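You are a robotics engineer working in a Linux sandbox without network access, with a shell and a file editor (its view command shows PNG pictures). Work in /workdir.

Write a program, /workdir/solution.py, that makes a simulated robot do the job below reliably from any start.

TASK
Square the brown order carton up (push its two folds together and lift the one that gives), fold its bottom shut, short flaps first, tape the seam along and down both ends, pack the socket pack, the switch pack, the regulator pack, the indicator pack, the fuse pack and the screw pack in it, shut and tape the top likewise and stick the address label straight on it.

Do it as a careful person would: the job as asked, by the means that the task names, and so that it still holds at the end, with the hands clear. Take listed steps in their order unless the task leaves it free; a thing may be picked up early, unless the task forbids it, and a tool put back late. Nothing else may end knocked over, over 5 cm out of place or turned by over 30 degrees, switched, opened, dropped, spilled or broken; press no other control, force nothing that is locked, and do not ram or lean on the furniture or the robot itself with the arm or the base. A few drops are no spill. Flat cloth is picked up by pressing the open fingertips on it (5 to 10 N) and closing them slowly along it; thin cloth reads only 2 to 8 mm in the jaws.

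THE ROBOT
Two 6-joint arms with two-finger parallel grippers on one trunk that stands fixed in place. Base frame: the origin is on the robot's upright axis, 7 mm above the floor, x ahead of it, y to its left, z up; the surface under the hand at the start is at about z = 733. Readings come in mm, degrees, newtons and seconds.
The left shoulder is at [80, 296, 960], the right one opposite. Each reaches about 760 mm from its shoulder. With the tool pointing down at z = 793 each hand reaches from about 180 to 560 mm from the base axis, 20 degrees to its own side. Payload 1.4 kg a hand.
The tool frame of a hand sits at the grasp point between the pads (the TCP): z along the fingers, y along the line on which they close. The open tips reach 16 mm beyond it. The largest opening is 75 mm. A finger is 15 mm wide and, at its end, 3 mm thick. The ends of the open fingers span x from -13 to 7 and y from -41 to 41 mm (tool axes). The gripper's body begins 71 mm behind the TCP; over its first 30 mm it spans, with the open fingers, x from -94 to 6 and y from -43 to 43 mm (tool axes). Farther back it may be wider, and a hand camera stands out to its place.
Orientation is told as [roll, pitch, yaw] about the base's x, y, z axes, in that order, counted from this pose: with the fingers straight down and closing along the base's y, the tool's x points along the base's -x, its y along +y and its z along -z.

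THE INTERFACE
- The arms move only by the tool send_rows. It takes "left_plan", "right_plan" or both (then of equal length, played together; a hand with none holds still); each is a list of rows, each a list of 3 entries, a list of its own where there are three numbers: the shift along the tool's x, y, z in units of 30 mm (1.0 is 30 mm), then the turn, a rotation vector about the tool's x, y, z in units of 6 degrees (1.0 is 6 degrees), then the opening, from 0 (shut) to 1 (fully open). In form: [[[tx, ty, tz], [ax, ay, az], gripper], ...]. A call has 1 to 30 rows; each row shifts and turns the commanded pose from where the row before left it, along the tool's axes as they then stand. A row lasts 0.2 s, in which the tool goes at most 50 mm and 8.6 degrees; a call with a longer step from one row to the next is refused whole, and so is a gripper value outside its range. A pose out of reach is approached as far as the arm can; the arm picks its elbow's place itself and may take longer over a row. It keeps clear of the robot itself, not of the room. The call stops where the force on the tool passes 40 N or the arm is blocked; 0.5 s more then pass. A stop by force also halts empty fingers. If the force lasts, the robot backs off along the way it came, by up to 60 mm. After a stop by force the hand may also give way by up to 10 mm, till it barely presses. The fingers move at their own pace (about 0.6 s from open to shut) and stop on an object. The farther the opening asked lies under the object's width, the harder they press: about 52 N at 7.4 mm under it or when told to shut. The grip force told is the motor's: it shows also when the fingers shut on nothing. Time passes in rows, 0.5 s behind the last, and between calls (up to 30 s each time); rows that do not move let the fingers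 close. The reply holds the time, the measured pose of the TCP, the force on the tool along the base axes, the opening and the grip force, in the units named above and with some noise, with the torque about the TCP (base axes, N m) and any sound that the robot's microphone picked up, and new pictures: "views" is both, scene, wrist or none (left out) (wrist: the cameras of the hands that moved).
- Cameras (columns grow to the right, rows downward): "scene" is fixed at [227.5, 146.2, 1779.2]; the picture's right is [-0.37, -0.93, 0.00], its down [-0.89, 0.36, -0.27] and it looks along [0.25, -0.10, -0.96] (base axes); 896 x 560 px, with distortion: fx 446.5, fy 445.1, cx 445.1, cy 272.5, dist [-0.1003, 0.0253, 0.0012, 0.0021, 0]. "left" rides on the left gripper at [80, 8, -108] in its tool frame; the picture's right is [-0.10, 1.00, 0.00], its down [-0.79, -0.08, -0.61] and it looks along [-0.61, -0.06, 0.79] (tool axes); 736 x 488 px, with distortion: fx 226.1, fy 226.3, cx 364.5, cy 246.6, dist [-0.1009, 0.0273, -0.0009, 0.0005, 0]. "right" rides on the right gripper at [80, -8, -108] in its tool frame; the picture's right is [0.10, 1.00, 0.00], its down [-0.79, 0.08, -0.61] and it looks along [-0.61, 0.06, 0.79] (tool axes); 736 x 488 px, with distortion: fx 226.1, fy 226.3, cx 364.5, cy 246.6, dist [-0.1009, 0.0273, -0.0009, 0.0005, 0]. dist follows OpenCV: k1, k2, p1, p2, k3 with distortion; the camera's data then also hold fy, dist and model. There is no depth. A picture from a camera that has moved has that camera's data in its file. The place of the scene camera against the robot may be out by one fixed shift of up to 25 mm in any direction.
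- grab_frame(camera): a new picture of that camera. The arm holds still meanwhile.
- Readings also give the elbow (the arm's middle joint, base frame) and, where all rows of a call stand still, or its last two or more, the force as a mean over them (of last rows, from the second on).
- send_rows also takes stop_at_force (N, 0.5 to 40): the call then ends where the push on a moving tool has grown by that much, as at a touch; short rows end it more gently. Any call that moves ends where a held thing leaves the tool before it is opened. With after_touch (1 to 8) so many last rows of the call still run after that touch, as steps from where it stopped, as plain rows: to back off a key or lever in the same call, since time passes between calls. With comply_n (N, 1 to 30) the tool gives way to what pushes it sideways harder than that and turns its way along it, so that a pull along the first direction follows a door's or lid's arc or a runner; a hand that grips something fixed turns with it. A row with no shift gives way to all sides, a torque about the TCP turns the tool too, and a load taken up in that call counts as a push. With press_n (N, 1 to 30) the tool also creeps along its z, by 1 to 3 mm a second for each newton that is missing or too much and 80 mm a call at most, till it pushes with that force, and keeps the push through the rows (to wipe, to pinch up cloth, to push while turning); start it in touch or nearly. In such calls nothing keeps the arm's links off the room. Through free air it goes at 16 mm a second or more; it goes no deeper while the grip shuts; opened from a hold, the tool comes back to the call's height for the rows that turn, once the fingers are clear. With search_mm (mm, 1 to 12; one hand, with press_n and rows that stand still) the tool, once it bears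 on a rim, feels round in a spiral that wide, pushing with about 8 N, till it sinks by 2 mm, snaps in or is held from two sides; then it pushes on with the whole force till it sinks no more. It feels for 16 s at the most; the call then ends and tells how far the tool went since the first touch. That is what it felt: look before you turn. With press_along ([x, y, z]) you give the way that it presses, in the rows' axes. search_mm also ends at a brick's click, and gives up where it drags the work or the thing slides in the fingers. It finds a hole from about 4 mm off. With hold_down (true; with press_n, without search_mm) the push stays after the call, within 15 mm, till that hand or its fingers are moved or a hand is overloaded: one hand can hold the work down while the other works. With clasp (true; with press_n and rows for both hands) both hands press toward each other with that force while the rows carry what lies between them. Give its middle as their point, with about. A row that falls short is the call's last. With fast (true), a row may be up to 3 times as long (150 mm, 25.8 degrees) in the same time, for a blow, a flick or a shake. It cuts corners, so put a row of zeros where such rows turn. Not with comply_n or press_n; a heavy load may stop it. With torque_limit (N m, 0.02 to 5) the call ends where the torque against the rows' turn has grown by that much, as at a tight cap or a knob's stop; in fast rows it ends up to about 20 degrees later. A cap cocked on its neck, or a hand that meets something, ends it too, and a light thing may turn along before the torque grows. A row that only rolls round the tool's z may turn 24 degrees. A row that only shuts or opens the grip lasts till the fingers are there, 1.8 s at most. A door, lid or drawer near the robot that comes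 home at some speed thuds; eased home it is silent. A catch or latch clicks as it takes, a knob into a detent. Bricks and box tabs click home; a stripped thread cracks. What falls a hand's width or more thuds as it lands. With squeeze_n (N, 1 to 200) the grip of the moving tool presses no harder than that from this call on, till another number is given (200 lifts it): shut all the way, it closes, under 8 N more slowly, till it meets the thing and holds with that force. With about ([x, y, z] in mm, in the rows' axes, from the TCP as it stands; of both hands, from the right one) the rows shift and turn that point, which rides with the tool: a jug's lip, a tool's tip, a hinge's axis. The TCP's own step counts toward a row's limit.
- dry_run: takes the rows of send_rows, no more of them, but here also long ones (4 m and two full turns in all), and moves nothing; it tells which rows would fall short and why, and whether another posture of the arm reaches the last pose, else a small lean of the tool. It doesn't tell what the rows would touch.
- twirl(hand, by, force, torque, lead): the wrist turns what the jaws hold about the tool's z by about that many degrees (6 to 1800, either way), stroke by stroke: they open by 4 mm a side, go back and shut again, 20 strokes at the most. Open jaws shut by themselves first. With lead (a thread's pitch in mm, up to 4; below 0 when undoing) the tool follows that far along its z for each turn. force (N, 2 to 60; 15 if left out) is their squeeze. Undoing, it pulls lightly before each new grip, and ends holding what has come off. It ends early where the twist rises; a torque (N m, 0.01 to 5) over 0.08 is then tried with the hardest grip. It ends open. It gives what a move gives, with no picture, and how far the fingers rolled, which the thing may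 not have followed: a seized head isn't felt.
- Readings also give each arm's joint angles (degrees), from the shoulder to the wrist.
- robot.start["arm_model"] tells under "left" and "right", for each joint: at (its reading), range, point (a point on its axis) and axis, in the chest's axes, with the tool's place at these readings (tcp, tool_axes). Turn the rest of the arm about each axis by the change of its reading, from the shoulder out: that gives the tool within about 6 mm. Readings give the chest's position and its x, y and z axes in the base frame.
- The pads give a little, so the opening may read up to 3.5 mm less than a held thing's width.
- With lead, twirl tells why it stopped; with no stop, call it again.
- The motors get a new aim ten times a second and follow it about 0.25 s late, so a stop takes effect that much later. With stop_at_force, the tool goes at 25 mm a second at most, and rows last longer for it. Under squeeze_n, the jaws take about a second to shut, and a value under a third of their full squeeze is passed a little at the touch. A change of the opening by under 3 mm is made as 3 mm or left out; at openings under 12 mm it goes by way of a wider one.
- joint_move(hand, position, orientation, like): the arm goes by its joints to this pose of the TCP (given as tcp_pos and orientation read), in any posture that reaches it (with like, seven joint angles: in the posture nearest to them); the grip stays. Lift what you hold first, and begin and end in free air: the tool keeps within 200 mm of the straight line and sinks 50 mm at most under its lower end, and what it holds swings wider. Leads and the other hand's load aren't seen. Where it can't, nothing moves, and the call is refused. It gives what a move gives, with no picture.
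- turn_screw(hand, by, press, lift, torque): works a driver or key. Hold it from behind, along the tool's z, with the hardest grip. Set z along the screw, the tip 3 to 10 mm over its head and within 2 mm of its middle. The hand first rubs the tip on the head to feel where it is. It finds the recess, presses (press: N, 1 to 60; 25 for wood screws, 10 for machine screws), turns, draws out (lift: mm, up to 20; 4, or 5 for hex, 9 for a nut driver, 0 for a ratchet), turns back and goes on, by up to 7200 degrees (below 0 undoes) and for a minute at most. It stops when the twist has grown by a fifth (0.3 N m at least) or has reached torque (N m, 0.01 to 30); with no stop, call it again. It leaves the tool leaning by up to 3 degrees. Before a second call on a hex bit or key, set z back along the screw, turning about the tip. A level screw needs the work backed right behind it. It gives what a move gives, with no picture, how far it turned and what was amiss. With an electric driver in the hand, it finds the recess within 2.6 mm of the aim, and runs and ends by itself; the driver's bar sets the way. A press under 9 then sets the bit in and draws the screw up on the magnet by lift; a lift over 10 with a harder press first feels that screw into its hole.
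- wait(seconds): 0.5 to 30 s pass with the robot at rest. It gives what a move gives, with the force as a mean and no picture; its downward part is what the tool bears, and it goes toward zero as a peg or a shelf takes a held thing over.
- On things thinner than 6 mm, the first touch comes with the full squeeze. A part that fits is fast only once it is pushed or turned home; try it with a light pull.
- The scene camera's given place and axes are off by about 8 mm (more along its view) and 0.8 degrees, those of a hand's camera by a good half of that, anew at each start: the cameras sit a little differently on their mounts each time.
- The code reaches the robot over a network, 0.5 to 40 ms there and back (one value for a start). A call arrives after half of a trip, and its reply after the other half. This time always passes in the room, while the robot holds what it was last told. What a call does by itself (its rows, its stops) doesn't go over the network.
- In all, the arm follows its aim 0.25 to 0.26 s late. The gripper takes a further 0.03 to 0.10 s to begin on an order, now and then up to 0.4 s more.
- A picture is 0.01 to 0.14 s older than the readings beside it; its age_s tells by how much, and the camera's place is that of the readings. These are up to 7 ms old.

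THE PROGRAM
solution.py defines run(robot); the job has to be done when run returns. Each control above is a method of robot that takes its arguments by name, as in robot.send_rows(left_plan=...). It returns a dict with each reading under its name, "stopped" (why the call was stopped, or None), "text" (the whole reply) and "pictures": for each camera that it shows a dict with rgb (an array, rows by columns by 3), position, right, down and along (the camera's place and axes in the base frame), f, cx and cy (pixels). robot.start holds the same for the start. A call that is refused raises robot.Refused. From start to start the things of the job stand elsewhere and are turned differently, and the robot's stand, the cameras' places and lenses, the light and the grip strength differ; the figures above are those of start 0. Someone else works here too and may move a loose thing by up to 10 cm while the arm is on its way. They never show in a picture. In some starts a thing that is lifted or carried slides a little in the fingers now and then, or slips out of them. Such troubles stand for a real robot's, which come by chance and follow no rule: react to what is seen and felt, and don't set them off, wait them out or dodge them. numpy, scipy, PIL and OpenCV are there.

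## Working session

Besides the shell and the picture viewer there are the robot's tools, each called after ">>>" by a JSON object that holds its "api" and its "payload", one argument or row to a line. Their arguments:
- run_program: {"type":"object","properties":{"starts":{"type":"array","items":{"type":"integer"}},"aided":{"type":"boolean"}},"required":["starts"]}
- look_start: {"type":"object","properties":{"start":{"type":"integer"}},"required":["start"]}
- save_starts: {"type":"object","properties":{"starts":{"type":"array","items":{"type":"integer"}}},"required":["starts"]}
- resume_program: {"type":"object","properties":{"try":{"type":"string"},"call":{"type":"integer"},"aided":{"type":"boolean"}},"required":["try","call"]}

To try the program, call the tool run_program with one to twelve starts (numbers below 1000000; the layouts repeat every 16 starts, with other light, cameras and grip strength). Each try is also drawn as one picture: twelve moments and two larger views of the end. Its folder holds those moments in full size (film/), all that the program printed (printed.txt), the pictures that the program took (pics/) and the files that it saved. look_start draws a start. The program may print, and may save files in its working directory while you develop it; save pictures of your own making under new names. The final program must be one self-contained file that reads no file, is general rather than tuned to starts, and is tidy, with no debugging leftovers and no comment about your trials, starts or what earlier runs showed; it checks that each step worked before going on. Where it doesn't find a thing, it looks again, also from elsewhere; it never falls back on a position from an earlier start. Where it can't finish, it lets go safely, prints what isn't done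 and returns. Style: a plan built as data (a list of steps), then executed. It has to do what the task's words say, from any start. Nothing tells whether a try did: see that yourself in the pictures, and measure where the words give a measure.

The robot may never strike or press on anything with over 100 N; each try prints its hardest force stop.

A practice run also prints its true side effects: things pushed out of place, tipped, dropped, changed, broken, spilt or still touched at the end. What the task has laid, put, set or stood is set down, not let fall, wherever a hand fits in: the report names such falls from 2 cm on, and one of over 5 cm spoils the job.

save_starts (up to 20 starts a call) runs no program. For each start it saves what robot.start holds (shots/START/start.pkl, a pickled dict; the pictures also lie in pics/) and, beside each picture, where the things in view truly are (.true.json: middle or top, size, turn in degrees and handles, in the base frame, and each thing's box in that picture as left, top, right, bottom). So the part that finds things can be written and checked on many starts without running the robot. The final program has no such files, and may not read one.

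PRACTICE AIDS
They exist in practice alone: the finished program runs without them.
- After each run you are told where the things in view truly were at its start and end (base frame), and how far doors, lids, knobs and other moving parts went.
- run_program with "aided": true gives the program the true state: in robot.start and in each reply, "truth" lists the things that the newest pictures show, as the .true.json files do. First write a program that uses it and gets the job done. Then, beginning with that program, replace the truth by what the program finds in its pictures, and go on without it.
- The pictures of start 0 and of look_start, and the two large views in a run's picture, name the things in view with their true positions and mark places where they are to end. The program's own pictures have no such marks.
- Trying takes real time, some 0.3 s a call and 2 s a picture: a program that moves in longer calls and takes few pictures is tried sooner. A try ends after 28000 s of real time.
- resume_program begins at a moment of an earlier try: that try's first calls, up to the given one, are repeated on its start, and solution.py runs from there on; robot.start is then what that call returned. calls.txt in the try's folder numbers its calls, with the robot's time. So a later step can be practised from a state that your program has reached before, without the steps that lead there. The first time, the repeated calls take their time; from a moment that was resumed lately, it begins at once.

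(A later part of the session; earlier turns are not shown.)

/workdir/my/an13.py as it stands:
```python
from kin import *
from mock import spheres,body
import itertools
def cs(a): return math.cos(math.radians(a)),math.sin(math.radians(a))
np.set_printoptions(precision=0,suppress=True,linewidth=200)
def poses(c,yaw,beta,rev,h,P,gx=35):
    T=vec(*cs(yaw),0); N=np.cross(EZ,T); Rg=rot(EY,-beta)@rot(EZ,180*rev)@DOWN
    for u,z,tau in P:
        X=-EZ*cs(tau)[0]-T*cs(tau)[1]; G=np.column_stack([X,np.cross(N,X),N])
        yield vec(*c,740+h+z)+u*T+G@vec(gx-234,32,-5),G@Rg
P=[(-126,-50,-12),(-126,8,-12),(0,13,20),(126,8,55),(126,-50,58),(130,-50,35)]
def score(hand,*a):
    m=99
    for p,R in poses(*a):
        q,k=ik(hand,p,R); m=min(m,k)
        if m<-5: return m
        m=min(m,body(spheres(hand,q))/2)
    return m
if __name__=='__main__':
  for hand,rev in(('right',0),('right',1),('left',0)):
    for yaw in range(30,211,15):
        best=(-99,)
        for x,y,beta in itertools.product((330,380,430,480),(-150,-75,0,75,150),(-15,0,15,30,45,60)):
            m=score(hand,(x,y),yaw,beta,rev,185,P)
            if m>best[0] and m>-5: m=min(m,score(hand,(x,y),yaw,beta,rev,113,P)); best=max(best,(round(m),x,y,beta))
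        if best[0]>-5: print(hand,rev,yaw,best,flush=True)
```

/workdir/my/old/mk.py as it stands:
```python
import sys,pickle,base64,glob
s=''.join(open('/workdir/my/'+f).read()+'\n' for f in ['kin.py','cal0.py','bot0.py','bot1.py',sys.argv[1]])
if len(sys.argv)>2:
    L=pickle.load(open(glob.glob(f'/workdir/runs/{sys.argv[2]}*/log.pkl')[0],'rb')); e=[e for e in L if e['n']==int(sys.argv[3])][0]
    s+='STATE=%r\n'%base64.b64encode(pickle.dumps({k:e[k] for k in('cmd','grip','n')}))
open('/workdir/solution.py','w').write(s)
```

```bash
cd /workdir; ls; ls my; cat my/core.py
```

```text
my
pics
runs
shots
solution.py
start0
all16.png
an1.py
an10.py
an11.py
an12.py
an13.py
an14.py
an2.py
an3.py
an4.py
an5.py
an6.py
an6b.py
an7.py
an8.py
an9.py
board.png
bot0.py
bot1.py
cal0.py
cam.py
core.py
dev.py
e1.py
e10.py
e11.py
e12.py
e13.py
e14.py
e15.py
e16.py
e17.py
e2.py
e3.py
e4.py
e5.py
e6.py
e7.py
e8.py
e9.py
kin.py
last.sh
lay.py
m.png
m10.pkl
m2.pkl
m2.png
m5.pkl
mk.py
mock.py
mont.py
o10.txt
o2.txt
o5.txt
old
ortho16.png
HANDS = ("left", "right")
TIP = vec(0, 0, 15)
STIFFNESS = np.radians([80, 80, 80, 10, 10, 10])
FRICTION = vec(.28, .62, .56, .5, .45, .4)
FLEX = vec(.04, .04, .04, .1, .1, .1)
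NOTHING = np.zeros(3)


def joint_torques(hand, q, force, at):
    p, R, (sh, el, j4, w) = fk(hand, q, True)
    s = SIDE[hand]
    a = math.radians(-s * q[0])
    n = vec(-math.sin(a), math.cos(a), 0)
    origins = np.array([sh - 20 * vec(n[1], -n[0], 0), sh, el, j4, w, w])
    axes = np.array([-s * EZ, n, n, n, s * np.cross(unit(w - j4), n), -s * R[:, 2]])
    return (np.cross(p + R @ at - origins, force) * axes).sum(1) / 1000


class Way:
    def __init__(self, point, R, at=NOTHING, grip=None, force=NOTHING):
        self.R, self.at, self.grip, self.force = R, np.array(at, float), grip, np.array(force, float)
        self.point = np.array(point, float)
        self.p = self.point - R @ self.at

    def but(self, shift=NOTHING, **changes):
        return Way(**{**dict(point=self.point + shift, R=self.R, at=self.at, grip=self.grip, force=self.force), **changes})

    def toward(self, other, t):
        start = self.p + self.R @ other.at
        R = from_rotvec(rotvec(other.R @ self.R.T) * t) @ self.R
        return Way(start + (other.point - start) * t, R, other.at, other.grip, self.force + (other.force - self.force) * t)


def angle(R, S):
    return float(np.linalg.norm(rotvec(R @ S.T)))


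class Arm:
    def __init__(self, hand, reading):
        self.hand = hand
        self.offset, self.sag, self.base, self.mount = np.zeros((4, 6))
        self.load = (0.0, NOTHING)
        self.lead = np.zeros(6)
        self.sent = None
        self.read(reading)
        self.grip = min(1.0, self.width / 75)
        self.rest()

    def read(self, reading):
        self.told = np.array(reading[self.hand + "_tcp_pos"], float), from_rpy(reading[self.hand + "_orientation"])
        self.q = ik(self.hand, *self.told)[0]
        self.width = reading[self.hand + "_grip_width"]
        self.sent = self.sent or self.told
        self.lag = ik(self.hand, *self.sent)[0] - self.q
        self.p, self.R = self.place(self.q - FLEX * self.lag)

    def rest(self):
        self.p, self.R = self.place(self.q - FLEX * self.lag)
        self.goal = Way(self.p, self.R)
        self.q_goal = self.q.copy()

    def place(self, q):
        p, R = fk(self.hand, q + self.offset + self.sag * gravity(self.hand, q))
        foot, B = vec(60, 300 * SIDE[self.hand], 900), from_rotvec(self.base[3:])
        return foot + self.base[:3] + B @ (p - foot), B @ R

    def joints(self, way):
        foot, B = vec(60, 300 * SIDE[self.hand], 900), from_rotvec(self.base[3:])
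        q, margin = ik(self.hand, foot + B.T @ (way.p - foot - self.base[:3]), B.T @ way.R)
        q = q - self.offset
        return q - self.sag * gravity(self.hand, q)

    def strain(self, q, way):
        torque = joint_torques(self.hand, q, way.force, way.at) + joint_torques(self.hand, q, EZ * self.load[0], self.load[1])
        return torque / STIFFNESS * (1 + FLEX)

    def point(self, at=TIP):
        return self.p + self.R @ at

    def rows(self, ways):
        rows, worst = [], (0,)
        for way in ways:
            q = self.joints(way)
            step = q - self.q_goal
            self.lead = np.clip(self.lead + 3 * step, -FRICTION, FRICTION)
            self.q_goal, self.goal = q, way
            self.grip = self.grip if way.grip is None else way.grip
            aim = q + self.strain(q, way) + self.lead
            safe = np.clip(aim, Q_MIN + vec(0, 0, 14, 0, 0, 0), Q_MAX)
            worst = max(worst, (abs(safe - aim).max(), tuple(aim.round()), tuple(way.point.round())))
            p, R = fk(self.hand, safe)
            p0, R0 = self.sent
            rows.append([(R0.T @ (p - p0) / 30).tolist(), (rotvec(R0.T @ R) / 6).tolist(), float(self.grip)])
            self.sent = p, R
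        if worst[0] > .5: print('  !limit', self.hand, *map(np.array, worst[1:]))
        return rows

    def steps(self, a, b, speed, turn):
        strain = self.strain(self.joints(b), b) - self.strain(self.joints(a), a)
        far = max(np.linalg.norm(b.p - a.p), np.linalg.norm(b.point - a.p - a.R @ b.at))
        return max(1, math.ceil(max(far / speed, angle(a.R, b.R) / turn) + abs(strain * vec(3, 3, 3, 1, 1, 1)).max() / 3))

    def swing(self, a, b, speed, turn):
        qa, qb = self.joints(a), self.joints(b)
        poses = [self.place(qa + (qb - qa) * i / 12) for i in range(13)]
        pace = max(max(np.linalg.norm(u[0] - v[0]) / speed, angle(u[1], v[1]) / turn) for u, v in zip(poses, poses[1:]))
        n = max(1, math.ceil(12 * pace))
        ways = [Way(*self.place(qa + (qb - qa) * i / n), grip=b.grip) for i in range(1, n + 1)]
        return ways[:-1] + [b.but(ways[-1].p - b.p)]


class Rig:
    def __init__(self, robot):
        self.robot = robot
        self.reply = robot.start
        self.arm = {hand: Arm(hand, robot.start) for hand in HANDS}

    def take(self, reply):
        self.reply = reply
        for arm in self.arm.values():
            arm.read(reply)

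    def play(self, paths, **options):
        n = max(map(len, paths.values()))
        for i in range(0, n, 30):
            plans = {hand + "_plan": self.arm[hand].rows((path + path[-1:] * n)[i:min(n, i + 30)]) for hand, path in paths.items()}
            self.take(self.robot.send_rows(**plans, **options))
            if self.reply["stopped"]:
                for hand in paths:
                    self.arm[hand].sent = self.arm[hand].told
                    self.arm[hand].read(self.reply)
                    self.arm[hand].rest()
                return False
        return True

    def move(self, speed=30, turn=6, options={}, **routes):
        routes = {hand: [self.arm[hand].goal] + (route if isinstance(route, list) else [route]) for hand, route in routes.items()}
        paths = {hand: [] for hand in routes}
        for i in range(1, max(map(len, routes.values()))):
            legs = {hand: (route[min(i - 1, len(route) - 1)], route[min(i, len(route) - 1)]) for hand, route in routes.items()}
            n = max(self.arm[hand].steps(a, b, speed, turn) for hand, (a, b) in legs.items())
            for hand, (a, b) in legs.items():
                paths[hand] += [a.toward(b, (k + 1) / n) for k in range(n)]
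        return self.play(paths, **options)

    def swing(self, speed=36, turn=6.5, **targets):
        return self.play({hand: self.arm[hand].swing(self.arm[hand].goal, way, speed, turn) for hand, way in targets.items()})

    def jaws(self, rows=4, options={}, **grips):
        return self.play({hand: [self.arm[hand].goal.but(grip=grip)] * rows for hand, grip in grips.items()}, **options)
```

```bash
cd /workdir; cat my/kin.py; cat my/dev.py; cat my/mk.py; cat my/last.sh
```

```text
import math
import numpy as np
from scipy.spatial.transform import Rotation

SIDE = {"left": 1.0, "right": -1.0}
Q_MIN = np.array([-148.0, -88.0, 2.0, -88.0, 2.0, -118.0])
Q_MAX = np.array([173.0, 118.0, 175.0, 88.0, 178.0, 118.0])
UPPER, FORE, FORE_BEND, WRIST, HAND, CRANK = 264.0, 252.24, math.radians(13.76), 74.0, 166.3, 44.0
DOWN = np.diag([-1.0, 1.0, -1.0])
EX, EY, EZ = np.eye(3)


def vec(*a):
    return np.array(a, float)


def unit(v):
    v = np.asarray(v, float)
    return v / max(np.linalg.norm(v), 1e-9)


def rot(axis, deg):
    return Rotation.from_rotvec(unit(axis) * math.radians(deg)).as_matrix()


def rotvec(R):
    return np.degrees(Rotation.from_matrix(R).as_rotvec())


def from_rotvec(v):
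    return Rotation.from_rotvec(np.radians(v)).as_matrix()


def from_rpy(rpy):
    return Rotation.from_euler("xyz", rpy, degrees=True).as_matrix() @ DOWN


def to_rpy(R):
    return Rotation.from_matrix(R @ DOWN).as_euler("xyz", degrees=True)


def tool(z, x):
    z = unit(z)
    y = unit(np.cross(z, x))
    return np.column_stack([np.cross(y, z), y, z])


def fk(hand, q, full=False):
    s = SIDE[hand]
    q1, q2, q3, q4, q5, q6 = np.radians(q)
    a = -s * q1
    r, n = vec(math.cos(a), math.sin(a), 0), vec(-math.sin(a), math.cos(a), 0)
    way = lambda t: r * math.sin(t) + EZ * math.cos(t)
    sh = vec(60, 300 * s, 960) + 20 * r
    el = sh + UPPER * way(q2)
    j4 = el + FORE * way(q2 + q3 - FORE_BEND)
    d = way(q2 + q3 + q4)
    w = j4 + WRIST * d
    b = q5 - math.pi / 2
    z = d * math.cos(b) + n * math.sin(b) * s
    x0 = np.cross(n, d)
    y0 = np.cross(z, x0)
    c = -s * q6
    x = x0 * math.cos(c) + y0 * math.sin(c)
    R = np.column_stack([x, np.cross(z, x), z])
    p = w + HAND * z + CRANK * x
    return (p, R, [sh, el, j4, w]) if full else (p, R)


def ik(hand, p, R):
    s = SIDE[hand]
    x, z = R[:, 0], R[:, 2]
    w = p - HAND * z - CRANK * x - vec(60, 300 * s, 960)
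    a = math.atan2(w[1], w[0])
    r, n = vec(math.cos(a), math.sin(a), 0), vec(-math.sin(a), math.cos(a), 0)
    t = math.atan2(z @ r, z[2]) % (2 * math.pi)
    d = r * math.sin(t) + EZ * math.cos(t)
    q5 = math.pi / 2 + s * math.asin(max(-1, min(1, z @ n)))
    x0 = np.cross(n, d)
    q6 = -s * math.atan2(x @ np.cross(z, x0), x @ x0)
    u, v = w @ r - 20 - WRIST * math.sin(t), w[2] - WRIST * math.cos(t)
    L = math.hypot(u, v)
    c = (L * L - UPPER ** 2 - FORE ** 2) / (2 * UPPER * FORE)
    e = math.acos(max(-1, min(1, c)))
    q2 = math.atan2(u, v) - math.atan2(FORE * math.sin(e), UPPER + FORE * math.cos(e))
    q3 = e + FORE_BEND
    q = np.degrees([-s * a, q2, q3, t - q2 - q3, q5, q6])
    margin = min((q - Q_MIN).min(), (Q_MAX - q).min(), UPPER + FORE - L)
    return q, margin


def gravity(hand, q):
    p, R, (sh, el, j4, w) = fk(hand, q, True)
    s = SIDE[hand]
    a = math.radians(-s * q[0])
    n = vec(-math.sin(a), math.cos(a), 0)
    axes = [(sh, EZ), (sh, n), (el, n), (j4, n), (w, s * np.cross(unit(w - j4), n)), (w, -s * R[:, 2])]
    masses = [(1, 1.47, (sh + el) / 2), (2, .98, (el + j4) / 2), (3, .47, (j4 + w) / 2), (4, .4, w + R[:, 2] * 25), (5, .7, w + R[:, 2] * 75)]
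    return np.array([sum(np.cross(x - o, -EZ * m * 9.81e-3) @ a for k, m, x in masses if k >= j) for j, (o, a) in enumerate(axes)])
import builtins, pickle, base64, cv2, time
np.set_printoptions(precision=1,suppress=True,linewidth=200)
import resource; resource.setrlimit(resource.RLIMIT_CPU,(600,600))
_out=open('out.txt','w')
def print(*a): builtins.print(*a,file=_out,flush=True)
class Halt(Exception): pass
class Spy:
    abort=True
    def __init__(s,robot): s.robot=robot; s.n=0; s.log=[]; s.start=robot.start; s.Refused=robot.Refused; s.rig=None; s.T={}; s.last=robot.start
    def __getattr__(s,name):
        def call(**kw):
            r=getattr(s.robot,name)(**kw); s.n+=1; s.last=r
            extra=[l for l in r['text'].split('\n') if l and not l.startswith(('time','left_','right_','chest','truth','pictures','stops so far')) and 'joints allow' not in l and len(l)<400]
            if extra and name!='grab_frame': print('  >>',s.n,extra)
            for t in r.get('truth') or []: s.T[t['name']]=t
            s.log.append(dict(n=s.n,r={k:v for k,v in r.items() if k!='text'},arms=s.rig and {h:{k:(dict(v.__dict__) if k=='goal' else v) for k,v in a.__dict__.items()} for h,a in s.rig.arm.items()}))
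            if r['stopped'] and s.abort: raise Halt()
            return r
        return call
class Dev(Rig):
    def setcal(s,st):
        if STATE: return
        for h,a in s.arm.items():
            c=CAL[st,h]; a.offset,a.sag,a.base,a.mount=[np.array(c[k]) for k in('off','sag','base','mount')]; a.rest()
    def show(s,tag,hs=HANDS):
        for h in ([hs] if isinstance(hs,str) else hs):
            a=s.arm[h]; g=a.goal
            print(s.robot.n,tag,h[0],a.point(g.at),'err',a.point(g.at)-g.point,rotvec(a.R@g.R.T),'F',np.array(s.reply[h+'_contact_force']),'q',a.q.round().astype(int),'g',a.width)
    def pic(s,c='scene'): return s.robot.grab_frame(camera=c)['pictures'][c]
    def truth(s,*keys):
        for t in s.robot.last.get('truth',[]):
            if any(k in t['name'] for k in keys): print('   T',t['name'].replace('brown order carton','c'),*[f'{k} {t[k]}' for k in('centre','yaw','tilt','now','handles') if k in t and (k!='handles' or 'gun' in t['name'])])
    def angles(s):
        T=s.robot.last.get('truth',[])
        print('   A',s.robot.n,' '.join(''.join(w[0] for w in t['name'].split()[3:])+'=%d'%round(t['now']) for t in sorted(T,key=lambda t:t['name'][::-1]) if 'now' in t and abs(t['now'])>1.5 and 'back wall' not in t['name']),[(t['centre'],t['yaw'],t['tilt']) for t in T if t['name']=='brown order carton'])
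    def jway(s,h,q,**k): return Way(*s.arm[h].place(np.array(q,float)),**k)
STATE=None
def run(robot):
    spy=Spy(robot)
    if STATE:
        st=pickle.loads(base64.b64decode(STATE)); spy.n=st['n']
        if 'left_tcp_pos' not in spy.start: spy.start=st['reading']
    for t in robot.start.get('truth') or []: spy.T[t['name']]=t
    b=spy.rig=Dev(spy)
    if STATE:
        for h,a in b.arm.items():
            g=a.goal; a.__dict__.update(st['arms'][h]); g.__dict__.update(a.goal); a.goal=g
    try: main(b)
    except Halt: print('HALT')
    finally: pickle.dump(spy.log,open('log.pkl','wb'))

def carton(b):
    b.pic(); t=b.robot.T['brown order carton']; return vec(*t['centre'])-2*EZ,rot(EZ,t['yaw'])
def cs(a): return math.cos(math.radians(a)),math.sin(math.radians(a))
def autocal(b): b.setcal({489:10}.get(int(b.robot.T['brown order carton']['centre'][0]),2 if b.robot.T['brown order carton']['yaw']<-92 else 5))
def box(b,z=734,sign=1):
    if 'Mock' in str(b.robot.robot): return vec(395,0,734),rot(EZ,35)
    if 'brown order carton' not in b.robot.T: b.pic()
    t=b.robot.T['brown order carton']; B=rot(EZ,t['yaw']+90)
    return vec(*t['centre'][:2],z)+sign*76.75*B[:,0],B
def aim(az,pitch,roll=0):
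    e=vec(*cs(az),0); c,s=cs(pitch); return tool(e*c-EZ*s,-e*s-EZ*c)@rot(EZ,roll)
import sys,pickle,base64,glob
s=''.join(open('/workdir/my/'+f).read()+'\n' for f in ['kin.py','cal0.py','core.py','dev.py',sys.argv[1]])
if len(sys.argv)>2:
    L=pickle.load(open(glob.glob(f'/workdir/runs/{sys.argv[2]}*/log.pkl')[0],'rb')); n=int(sys.argv[3]); e=[e for e in L if e['n']==n][0]
    rd=[x['r'] for x in L if x['n']<=n and 'left_tcp_pos' in x['r']][-1]
    s+='STATE=%r\n'%base64.b64encode(pickle.dumps(dict(n=n,arms=e['arms'],reading={k:v for k,v in rd.items() if k not in('pictures','truth')})))
open('/workdir/solution.py','w').write(s)
import subprocess
if subprocess.run('timeout 100 python3 /workdir/my/mock.py 2>&1 | tail -25; exit ${PIPESTATUS[0]}',shell=True,executable='bash').returncode: open('/workdir/solution.py','w').write('def run(robot): pass\n'); print('MOCK FAILED')
#!/bin/bash
# usage: last.sh [cam] [cols] [width] [crop]
P=$(ls /workdir/runs | tail -1 | cut -d_ -f1)
for D in /workdir/runs/${P}_start${S:-*}; do echo $D; cut -c1-${W:-200} $D/out.txt | tail -${N:-60}; grep -A12 Traceback $D/printed.txt | tail -8; done
[ -n "$1" ] && python3 /workdir/my/mont.py /workdir/my/m.png ${2:-3} ${3:-600} $4 $(ls /workdir/runs/${P}_start${S:-*}/pics/*.png | grep -E "$1" | grep -v /000_)
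exit 0
```

```bash
cd /workdir; cat my/mock.py; cat my/e8.py my/e10.py my/e12.py
```

```text
"""Run /workdir/solution.py against a kinematic mock: catches crashes, limits, body and hand-hand clearance."""
import sys,os,pickle,glob,runpy,resource
sys.path.insert(0,'/workdir/my'); from kin import *
os.makedirs('/tmp/mock',exist_ok=True); os.chdir('/tmp/mock')
def spheres(h,q):
    p,R,(sh,el,j4,w)=fk(h,q,True); a=math.radians(-SIDE[h]*q[0]); n=vec(-math.sin(a),math.cos(a),0); x0=np.cross(n,unit(w-j4))
    T=[(0,0,10,6),(-12,0,-15,17),(-25,0,-45,30),(-25,20,-80,28),(-25,-20,-80,28),(-68,20,-80,28),(-68,-20,-80,28),(-44,0,-125,33),(80,8*SIDE[h],-108,20),(40,0,-115,8)]
    return np.array([[*(p+R@t[:3]),t[3]] for t in T]+[[*w,33],[*(w-60*x0),38],[*j4,42]]+[[*(j4+(el-j4)*t),38] for t in(.25,.5,.75,1)])
def body(S):
    d=np.linalg.norm(np.maximum(0,np.stack([S[:,0]-125,abs(S[:,1])-405,np.maximum(700-S[:,2],S[:,2]-870)],-1)),axis=-1)
    return (d-S[:,3]-25).min()
class Mock:
    class Refused(Exception): pass
    def __init__(s,start):
        s.start=start; s.r=dict(start); s.n=0; s.pose={h:(np.array(start[h+'_tcp_pos']),from_rpy(start[h+'_orientation'])) for h in SIDE}
    def send_rows(s,**k):
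        s.n+=1; worst=[999,999,999]
        for i in range(max(len(k.get(h+'_plan',[])) for h in SIDE)):
            for h in SIDE:
                if h+'_plan' not in k: continue
                t,a,g=k[h+'_plan'][i]; p,R=s.pose[h]
                if np.linalg.norm(t)*30>50 or np.linalg.norm(a)*6>8.6: raise s.Refused(f'{h} row {i} too long {t} {a}')
                s.pose[h]=p+R@t*30,R@from_rotvec(np.array(a)*6); s.r[h+'_grip_width']=g*75
            S={h:spheres(h,ik(h,*s.pose[h])[0]) for h in SIDE}; A,B=S.values()
            worst=np.minimum(worst,[min(body(A),body(B)),(np.linalg.norm(A[:,None,:3]-B[:,:3],axis=-1)-A[:,3:]-B[:,3]).min(),999])
        if min(worst)<8: G['print']('  mock call',s.n,'body %d hands %d'%tuple(worst[:2]))
        for h in SIDE: s.r[h+'_tcp_pos']=s.pose[h][0].tolist(); s.r[h+'_orientation']=to_rpy(s.pose[h][1]).tolist()
        return s.wait()
    def wait(s,**k): return dict(s.r,stopped=None,text='')
    def grab_frame(s,camera): return dict(s.wait(),pictures={camera:None})
if __name__=='__main__':
    G=runpy.run_path('/workdir/solution.py'); G=G['run'].__globals__
    st=pickle.load(open('/workdir/shots/10/start.pkl','rb'))
    if G['STATE']:
        import base64; S=pickle.loads(base64.b64decode(G['STATE'])); st={**st,**S['reading']}
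    m=Mock(st)
    if G['STATE']: m.pose={h:S['arms'][h]['sent'] for h in SIDE}
    try: G['run'](m)
    finally: os.system("grep -E 'mock|!' out.txt | head -20")
def clasp_way(hand,M,C,f=0,gap=0,beta=38,up=28,t=24):
    s=SIDE[hand]; X,Y,Z=C.T; c,n=cs(t); e=Y*c-Z*n; cb,sb=cs(beta)
    return Way(M-s*(113.5+gap)*X+up*Z,tool(s*X*cb+e*sb,-e),(5,0,15),.8,s*f*X)
def main(b):
    autocal(b)
    b.swing(left=b.jway('left',[-10,0,90,60,90,0]),right=b.jway('right',[-10,0,90,60,90,0]))
    th=lambda:180-b.robot.T['brown order carton back wall']['now']
    O,C=carton(b); W=lambda *a:O+C@vec(*a); X,Y,Z=C.T
    E=(0,13,15); R=b.arm['right']
    L=lambda x,z,f=0,lean=36:Way(W(x,0,z),rot(Y,-lean)@tool(C@vec(0,.1,-1),-Y),TIP,0,f*X-EZ*(1+.1*f)*(z<3))
    Rr=lambda x,z,f=0,x0=-110,lean=20,out=.1:Way(W(x,0,z),rot(Y,lean)@tool(C@vec(0,out,-1),-Y),E,20/75,-f*unit(W(x,0,z)-W(x0,0,4)))
    b.swing(left=L(-125,80),right=Rr(272,80))
    b.move(20,left=L(-121,2),right=Rr(269,7))
    b.move(5,left=L(-119,2,5),right=Rr(262,7,5)); b.show('push'); b.pic(); O=O-X*5
    b.move(8,right=Rr(255,70,5)); b.angles()
    span=lambda:np.linalg.norm(b.arm['left'].point()-b.arm['right'].point(E))
    for f in range(9,28,3):
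        b.move(5,left=L(-113,2,f),right=Rr(255,70,f)); print(f,round(span(),1),th())
        if span()<340: return
        if th()>10: break
    else: return
    for a,dx,lz in ((35,0,2),(55,0,2),(65,10,14),(80,40,14),(95,70,14)):
        c,s=cs(a); f=min(8,2/s)
        b.move(8,left=L(-115+dx+(lz-2)*c/s,lz,f),right=Rr(110+dx+150*c,150*s+2,f,dx-110,20+(a-35)*.5,.2)); b.angles()
    b.show(a); b.pic()
    M=W(dx,0,78.5); w=clasp_way('right',M,C); w=w.but(R=rot(Y,10)@w.R,shift=X*5)
    b.move(8,4,left=L(-115+dx,14,0),right=w.but(EZ*18)); b.angles()
    b.move(8,4,right=[w,clasp_way('right',M,C)]); b.angles()
    b.move(left=[L(-135+dx,60,0),clasp_way('left',M,C,gap=20)]); b.angles()
    b.move(5,left=clasp_way('left',M,C)); b.angles(); b.pic()
    K=lambda M,a,f=6,gap=0:{h:clasp_way(h,M,rot(-X,a)@C,f,gap) for h in HANDS}
    b.move(**K(M,0)); b.angles(); b.show('clasp')
    b.move(10,**K(M+EZ*85,0)); b.angles(); b.pic()
    M=vec(430,10,M[2]); C=rot(EZ,-90); X=C[:,0]
    for a in(30,60,90): b.move(10,4,**K(M+EZ*85,a)); b.angles()
    b.show('turned'); b.pic()
    b.move(6,**K(M+EZ*48,90)); b.angles(); b.move(**K(M+EZ*48,90,0)); b.move(6,**K(M+EZ*48,90,0,30)); b.pic(); b.angles()
def clasp_way(hand,M,C,f=0,gap=0,beta=38,up=28,t=24):
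    s=SIDE[hand]; X,Y,Z=C.T; c,n=cs(t); e=Y*c-Z*n; cb,sb=cs(beta)
    return Way(M-s*(113.5+gap)*X+up*Z,tool(s*X*cb+e*sb,-e),(5,0,15),.8,s*f*X)
def main(b):
    O,C=carton(b); O[2]=734; W=lambda *a:O+C@vec(*a); X,Y,Z=C.T
    R=b.arm['right']; L=b.arm['left']
    b.move(right=R.goal.but(force=-4*EZ-X),left=L.goal.but(force=NOTHING))
    b.move(10,left=[L.goal.but(-25*X+4*EZ),L.goal.but(-60*X+80*EZ),L.goal.but(-140*X+130*EZ)]); b.angles()
    A=lambda a,n:R.goal.but(point=W(110+150*cs(a)[0],0,150*cs(a)[1]+6),force=-n*EZ)
    for a,n in((105,4),(115,3),(125,3),(135,2.5),(142,2.5),(125,1.5),(110,1),(95,0)):
        b.move(8,right=A(a,n)); b.angles()
    b.move(right=R.goal.but(EZ*50)); O,C=carton(b); b.angles(); X,Y,Z=C.T
    if abs(b.robot.T['brown order carton back wall']['now']-90)>12: return
    M=W(0,0,78.5)
    K=lambda M,a,f=6,gap=0:{h:clasp_way(h,M,rot(-X,a)@C,f,gap) for h in HANDS}
    b.move(**K(M+EZ*90,0,0,50)); b.move(**K(M,0,0,50)); b.move(8,**K(M,0,0,-2)); b.angles()
    b.move(**K(M,0)); b.angles(); b.show('clasp')
    b.move(10,**K(M+EZ*85,0)); b.angles(); b.pic()
    M=vec(430,10,M[2]); C=rot(EZ,-90); X=C[:,0]
    for a in(30,60,90): b.move(10,4,**K(M+EZ*85,a)); b.angles()
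    b.show('turned'); b.pic()
    b.move(6,**K(M+EZ*48,90)); b.angles(); b.move(**K(M+EZ*48,90,0)); b.move(6,**K(M+EZ*48,90,0,30)); b.pic(); b.angles()
def clasp_way(hand,M,C,f=0,gap=0,beta=12,up=0,t=10,g=.7):
    s=SIDE[hand]; X,Y,Z=C.T; c,n=cs(t); e=Y*c-Z*n; cb,sb=cs(beta)
    return Way(M-s*(113.5+gap)*X+up*Z,tool(s*X*cb+e*sb,-e),(5,0,15),g,s*f*X)
def main(b):
    K=lambda M,a,f=7,gap=0:{h:clasp_way(h,M,rot(-X,a)@C,f,gap) for h in HANDS}
    O,C=carton(b); X=C[:,0]; M=O+78.5*EZ
    b.swing(**K(M+EZ*120,0,0,40))
    b.move(**K(M,0,0,30)); b.move(8,**K(M,0,0,-2)); b.move(**K(M,0)); b.show('clasp')
    H=lambda a:734+78.5*cs(a)[0]+128.5*cs(a)[1]
    b.move(10,**K(M+EZ*20,0)); b.angles()
    M0=M; C=rot(EZ,-90); X=C[:,0]
    for a in(10,20,35,50,70,90):
        M=M0+(vec(430,0,0)-M0)*a/90; M[2]=H(a)+18
        b.move(10,4,**K(M,a)); b.angles()
    b.show('turned'); b.pic()
    b.move(5,**K(M-EZ*18,90)); b.angles(); b.move(**K(M-EZ*18,90,0)); b.move(8,**K(M-EZ*18,90,0,30)); b.pic(); b.angles()
```

```bash
cd /workdir; cat my/e15.py my/e16.py my/e17.py; cat my/an14.py
```

```text
def main(b):
    O,B=box(b); V,U,_=B.T; W=lambda *a:O+B@vec(*a)
    def S(a,f=0,off=0,r=62):
        c,s=cs(a); cb,sb=cs(32+.2*a); out={}
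        for h in HANDS:
            u=SIDE[h]*U; n=u*c+EZ*s
            out[h]=Way(O+111.75*u+178*EZ+r*(EZ*c-u*s)+(5+off)*n,tool(-u*cb-EZ*sb+.15*V,u),TIP,0,-f*n)
        return out
    b.move(**{h:b.arm[h].goal.but(SIDE[h]*50*U+100*EZ) for h in HANDS})
    b.swing(**S(0,0,50)); b.show('S')
    b.move(10,**S(0)); b.angles()
    for a,f,r in((15,3,62),(30,3.5,62),(50,3.5,62),(70,3.5,62),(90,3.5,62),(70,0,62),(50,0,62),(30,0,62),(60,2,62),(90,3.5,62),(110,4,58),(130,4,55),(145,4,55),(110,0,55),(80,0,55),(50,0,55)):
        b.move(10,**S(a,f,0,r)); print(a,f); b.angles()
        if a in(30,90,145): b.show(a,'left')
    b.robot.wait(seconds=20); b.pic(); b.angles()
def main(b):
    def P(O,yaw,half,z,az,a=0,f=0,off=0,r=0,pitch=30):
        c,s=cs(a); out={}
        for h,k in zip(HANDS,az):
            u=SIDE[h]*rot(EZ,yaw)@EY; n=u*c+EZ*s
            out[h]=Way(O+half*u+z*EZ+r*(EZ*c-u*s)+(5+off)*n,aim(k,pitch),TIP,0,-f*n)
        return out
    O=vec(435.5,1.5,734)
    Y=lambda y,z=160,**k:P(O+vec(-40,0,0)*y/35,y,111.75,z,(-75,75+y*.3),pitch=12,**k)
    b.move(**Y(0,225,off=30)); b.move(**Y(0,off=20)); b.move(8,**Y(0)); b.move(**Y(0,f=3))
    for y in (10,20,35): b.move(8,4,**Y(y,f=3)); b.angles()
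    b.show('yawed'); b.move(**Y(35)); b.move(**Y(35,off=25)); b.angles(); b.move(**Y(35,240,off=35)); b.angles()
    O,B=box(b); U=B[:,1]; yaw=rotvec(B)[2]; print(O,yaw)
    S=lambda a,f=0,off=0:P(O,yaw-90,76.75,181.5,(-93,45+a*.3),a,f,off,62,30+.1*a)
    b.move(left=[S(0,0,30)['left'].but(150*U)],right=[S(0,0,40)['right'].but(-150*U)]); b.angles()
    b.move(**S(0,0,25)); b.angles(); b.move(8,**S(0)); b.angles()
    for a,f in((15,1.5),(30,2.7),(50,3.7),(70,4),(90,4.5),(95,6),(70,0),(30,0)):
        b.move(10,**S(a,f)); print(a,f); b.angles()
        if a in(50,90): b.show(a)
    b.move(**S(40,0,30)); b.pic(); b.angles(); O,B=box(b); U=B[:,1]
    Hd=lambda z,g,f,u=80:Way(O+u*U+(185+z)*EZ,tool(-U*cs(45)[0]-EZ*cs(45)[1],U),(5,0,15),g,-f*EZ)
    b.swing(left=Hd(85,1,0),right=b.jway('right',[0,10,90,60,90,0]))
    for z,g,f in((40,1,0),(25,.8,4),(10,.6,7),(0,.4,11)):
        b.move(8,left=Hd(z,g,f)); b.angles()
    b.show('hold','left'); b.pic('left')
    A=b.arm['right']
    def G(H,yaw,rev,up=0,grip=None,gx=45):
        R=rot(EZ,yaw); return Way(H+R@vec(gx,0,-5)+up*EZ,R@rot(EZ,180*rev)@DOWN,grip=grip)
    H=vec(495,-304,763); w=G(H,2,0,gx=30)
    b.swing(right=w.but(vec(-10,0,70),R=rot(EY,-15)@w.R,grip=.8)); b.move(20,right=w); b.jaws(right=0); b.pic('right'); b.truth('gun')
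    A.load=(4.5,vec(-85,15,0)); H=vec(410,-390,763)
    b.move(15,right=[G(vec(460,-304,763),2,0,40,gx=30),G(H,58,0,40,gx=30)]); b.pic('right'); b.truth('gun'); b.move(8,right=G(H,58,0,gx=30)); A.load=(0,NOTHING); b.jaws(2,right=0); b.jaws(right=.8)
    b.move(right=G(H,58,0,70,gx=30)); b.pic('right'); b.truth('gun'); b.swing(right=G(H,58,1,70)); b.pic('right'); b.show('rev','right')
    b.move(15,right=G(H,58,1)); b.jaws(right=0); b.pic('right'); b.truth('gun'); A.load=(4.5,vec(70,-15,0))
    b.move(15,right=G(H,58,1,100)); b.pic('right'); b.truth('gun'); b.show('up','right')
def main(b):
    O,B=vec(393.9,4,734),rot(EZ,35); V,U,_=B.T
    def F(side,a,uA,zA,press=7,f=0,lift=0,off=0,back=0):
        c,s=cs(a); out={}; v=side*V; n=v*c+EZ*s
        for h,az in zip(HANDS,(-50,80+a*.1) if side>0 else (-65,98)):
            u=SIDE[h]*U
            Bt=O+76.75*v+181.5*EZ+55*(EZ*c-v*s)+(4+off)*n+(uA-3+back)*u+lift*EZ
            A=O+((Bt-O)@v-40)*v+(uA+back)*u+(zA+lift)*EZ
            R=aim(az,27); Bt=Bt-u*((Bt-A)@R[:,2])/(u@R[:,2]); y=unit(Bt-A); y*=np.sign(y@R[:,1]); z=unit(R[:,2]-y*(y@R[:,2])); R=np.column_stack([np.cross(y,z),y,z])
            M=(A+Bt)/2; P=A+.2*(Bt-A)
            out[h]=Way(P,R,vec(4,0,15)+R.T@(P-M),min(1,(np.linalg.norm(Bt-A)-3)/75),-press*EZ-f*n/2)
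        return out
    for side,uA,zA in((1,97,180),(-1,88,185)):
        b.move(**F(side,0,uA,zA,0,0,14,14,40)); b.move(10,**F(side,0,uA,zA,0,0,14,14)); b.angles(); b.move(10,**F(side,0,uA,zA,0,0,0,14)); b.move(**F(side,0,uA,zA,7,0,0,14)); b.angles(); b.pic('left')
        for a,f in((15,1.5),(30,2.7),(50,3.7),(70,4),(90,5)):
            b.move(10,**F(side,a,uA,zA,7,f)); b.angles()
            if a in(50,90): b.show(a)
        if side>0:
            b.move(**F(side,90,uA,zA,0)); b.move(10,**F(side,90,uA,zA,0,0,8,0,40)); b.angles()
    Hd=lambda z,g,f,u=85:Way(O+u*U+(185+z)*EZ,aim(-55,40),(5,0,15),g,-f*EZ)
    b.move(left=Hd(0,.45,12)); A=b.arm['right']; b.move(right=[A.goal.but(force=NOTHING),A.goal.but(EZ*40-U*50,force=NOTHING)]); b.angles(); b.pic('left')
    A=b.arm['right']
    def G(H,yaw,rev,up=0,grip=None,gx=45):
        R=rot(EZ,yaw); return Way(H+R@vec(gx,0,-5)+up*EZ,R@rot(EZ,180*rev)@DOWN,grip=grip)
    H=vec(495,-304,763); w=G(H,2,0,gx=30)
    b.swing(right=w.but(vec(-10,0,70),R=rot(EY,-15)@w.R,grip=.8)); b.move(20,right=w); b.jaws(right=0); b.pic('right'); b.truth('gun')
    A.load=(4.5,vec(-85,15,0)); H=vec(410,-390,763)
    b.move(15,right=[G(vec(460,-304,763),2,0,40,gx=30),G(H,58,0,40,gx=30)]); b.pic('right'); b.truth('gun'); b.move(8,right=G(H,58,0,gx=30)); A.load=(0,NOTHING); b.jaws(2,right=0); b.jaws(right=.8)
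    b.move(right=G(H,58,0,70,gx=30)); b.pic('right'); b.truth('gun'); b.swing(right=G(H,58,1,70)); b.pic('right'); b.show('rev','right')
    b.move(15,right=G(H,58,1)); b.jaws(right=0); b.pic('right'); b.truth('gun'); A.load=(4.5,vec(70,-15,0))
    b.move(15,right=G(H,58,1,100)); b.pic('right'); b.truth('gun'); b.show('up','right')
from an13 import *
for yaw in (105,120,135,150):
    print('T',yaw)
    for x in(370,400,430,460):
        print(x,[max((round(min(score('right',(x,y),yaw,beta,1,h,P) for h in(185,113))),beta) for beta in(0,15,30,45)) for y in(-150,-100,-50,0,50,100)])
```

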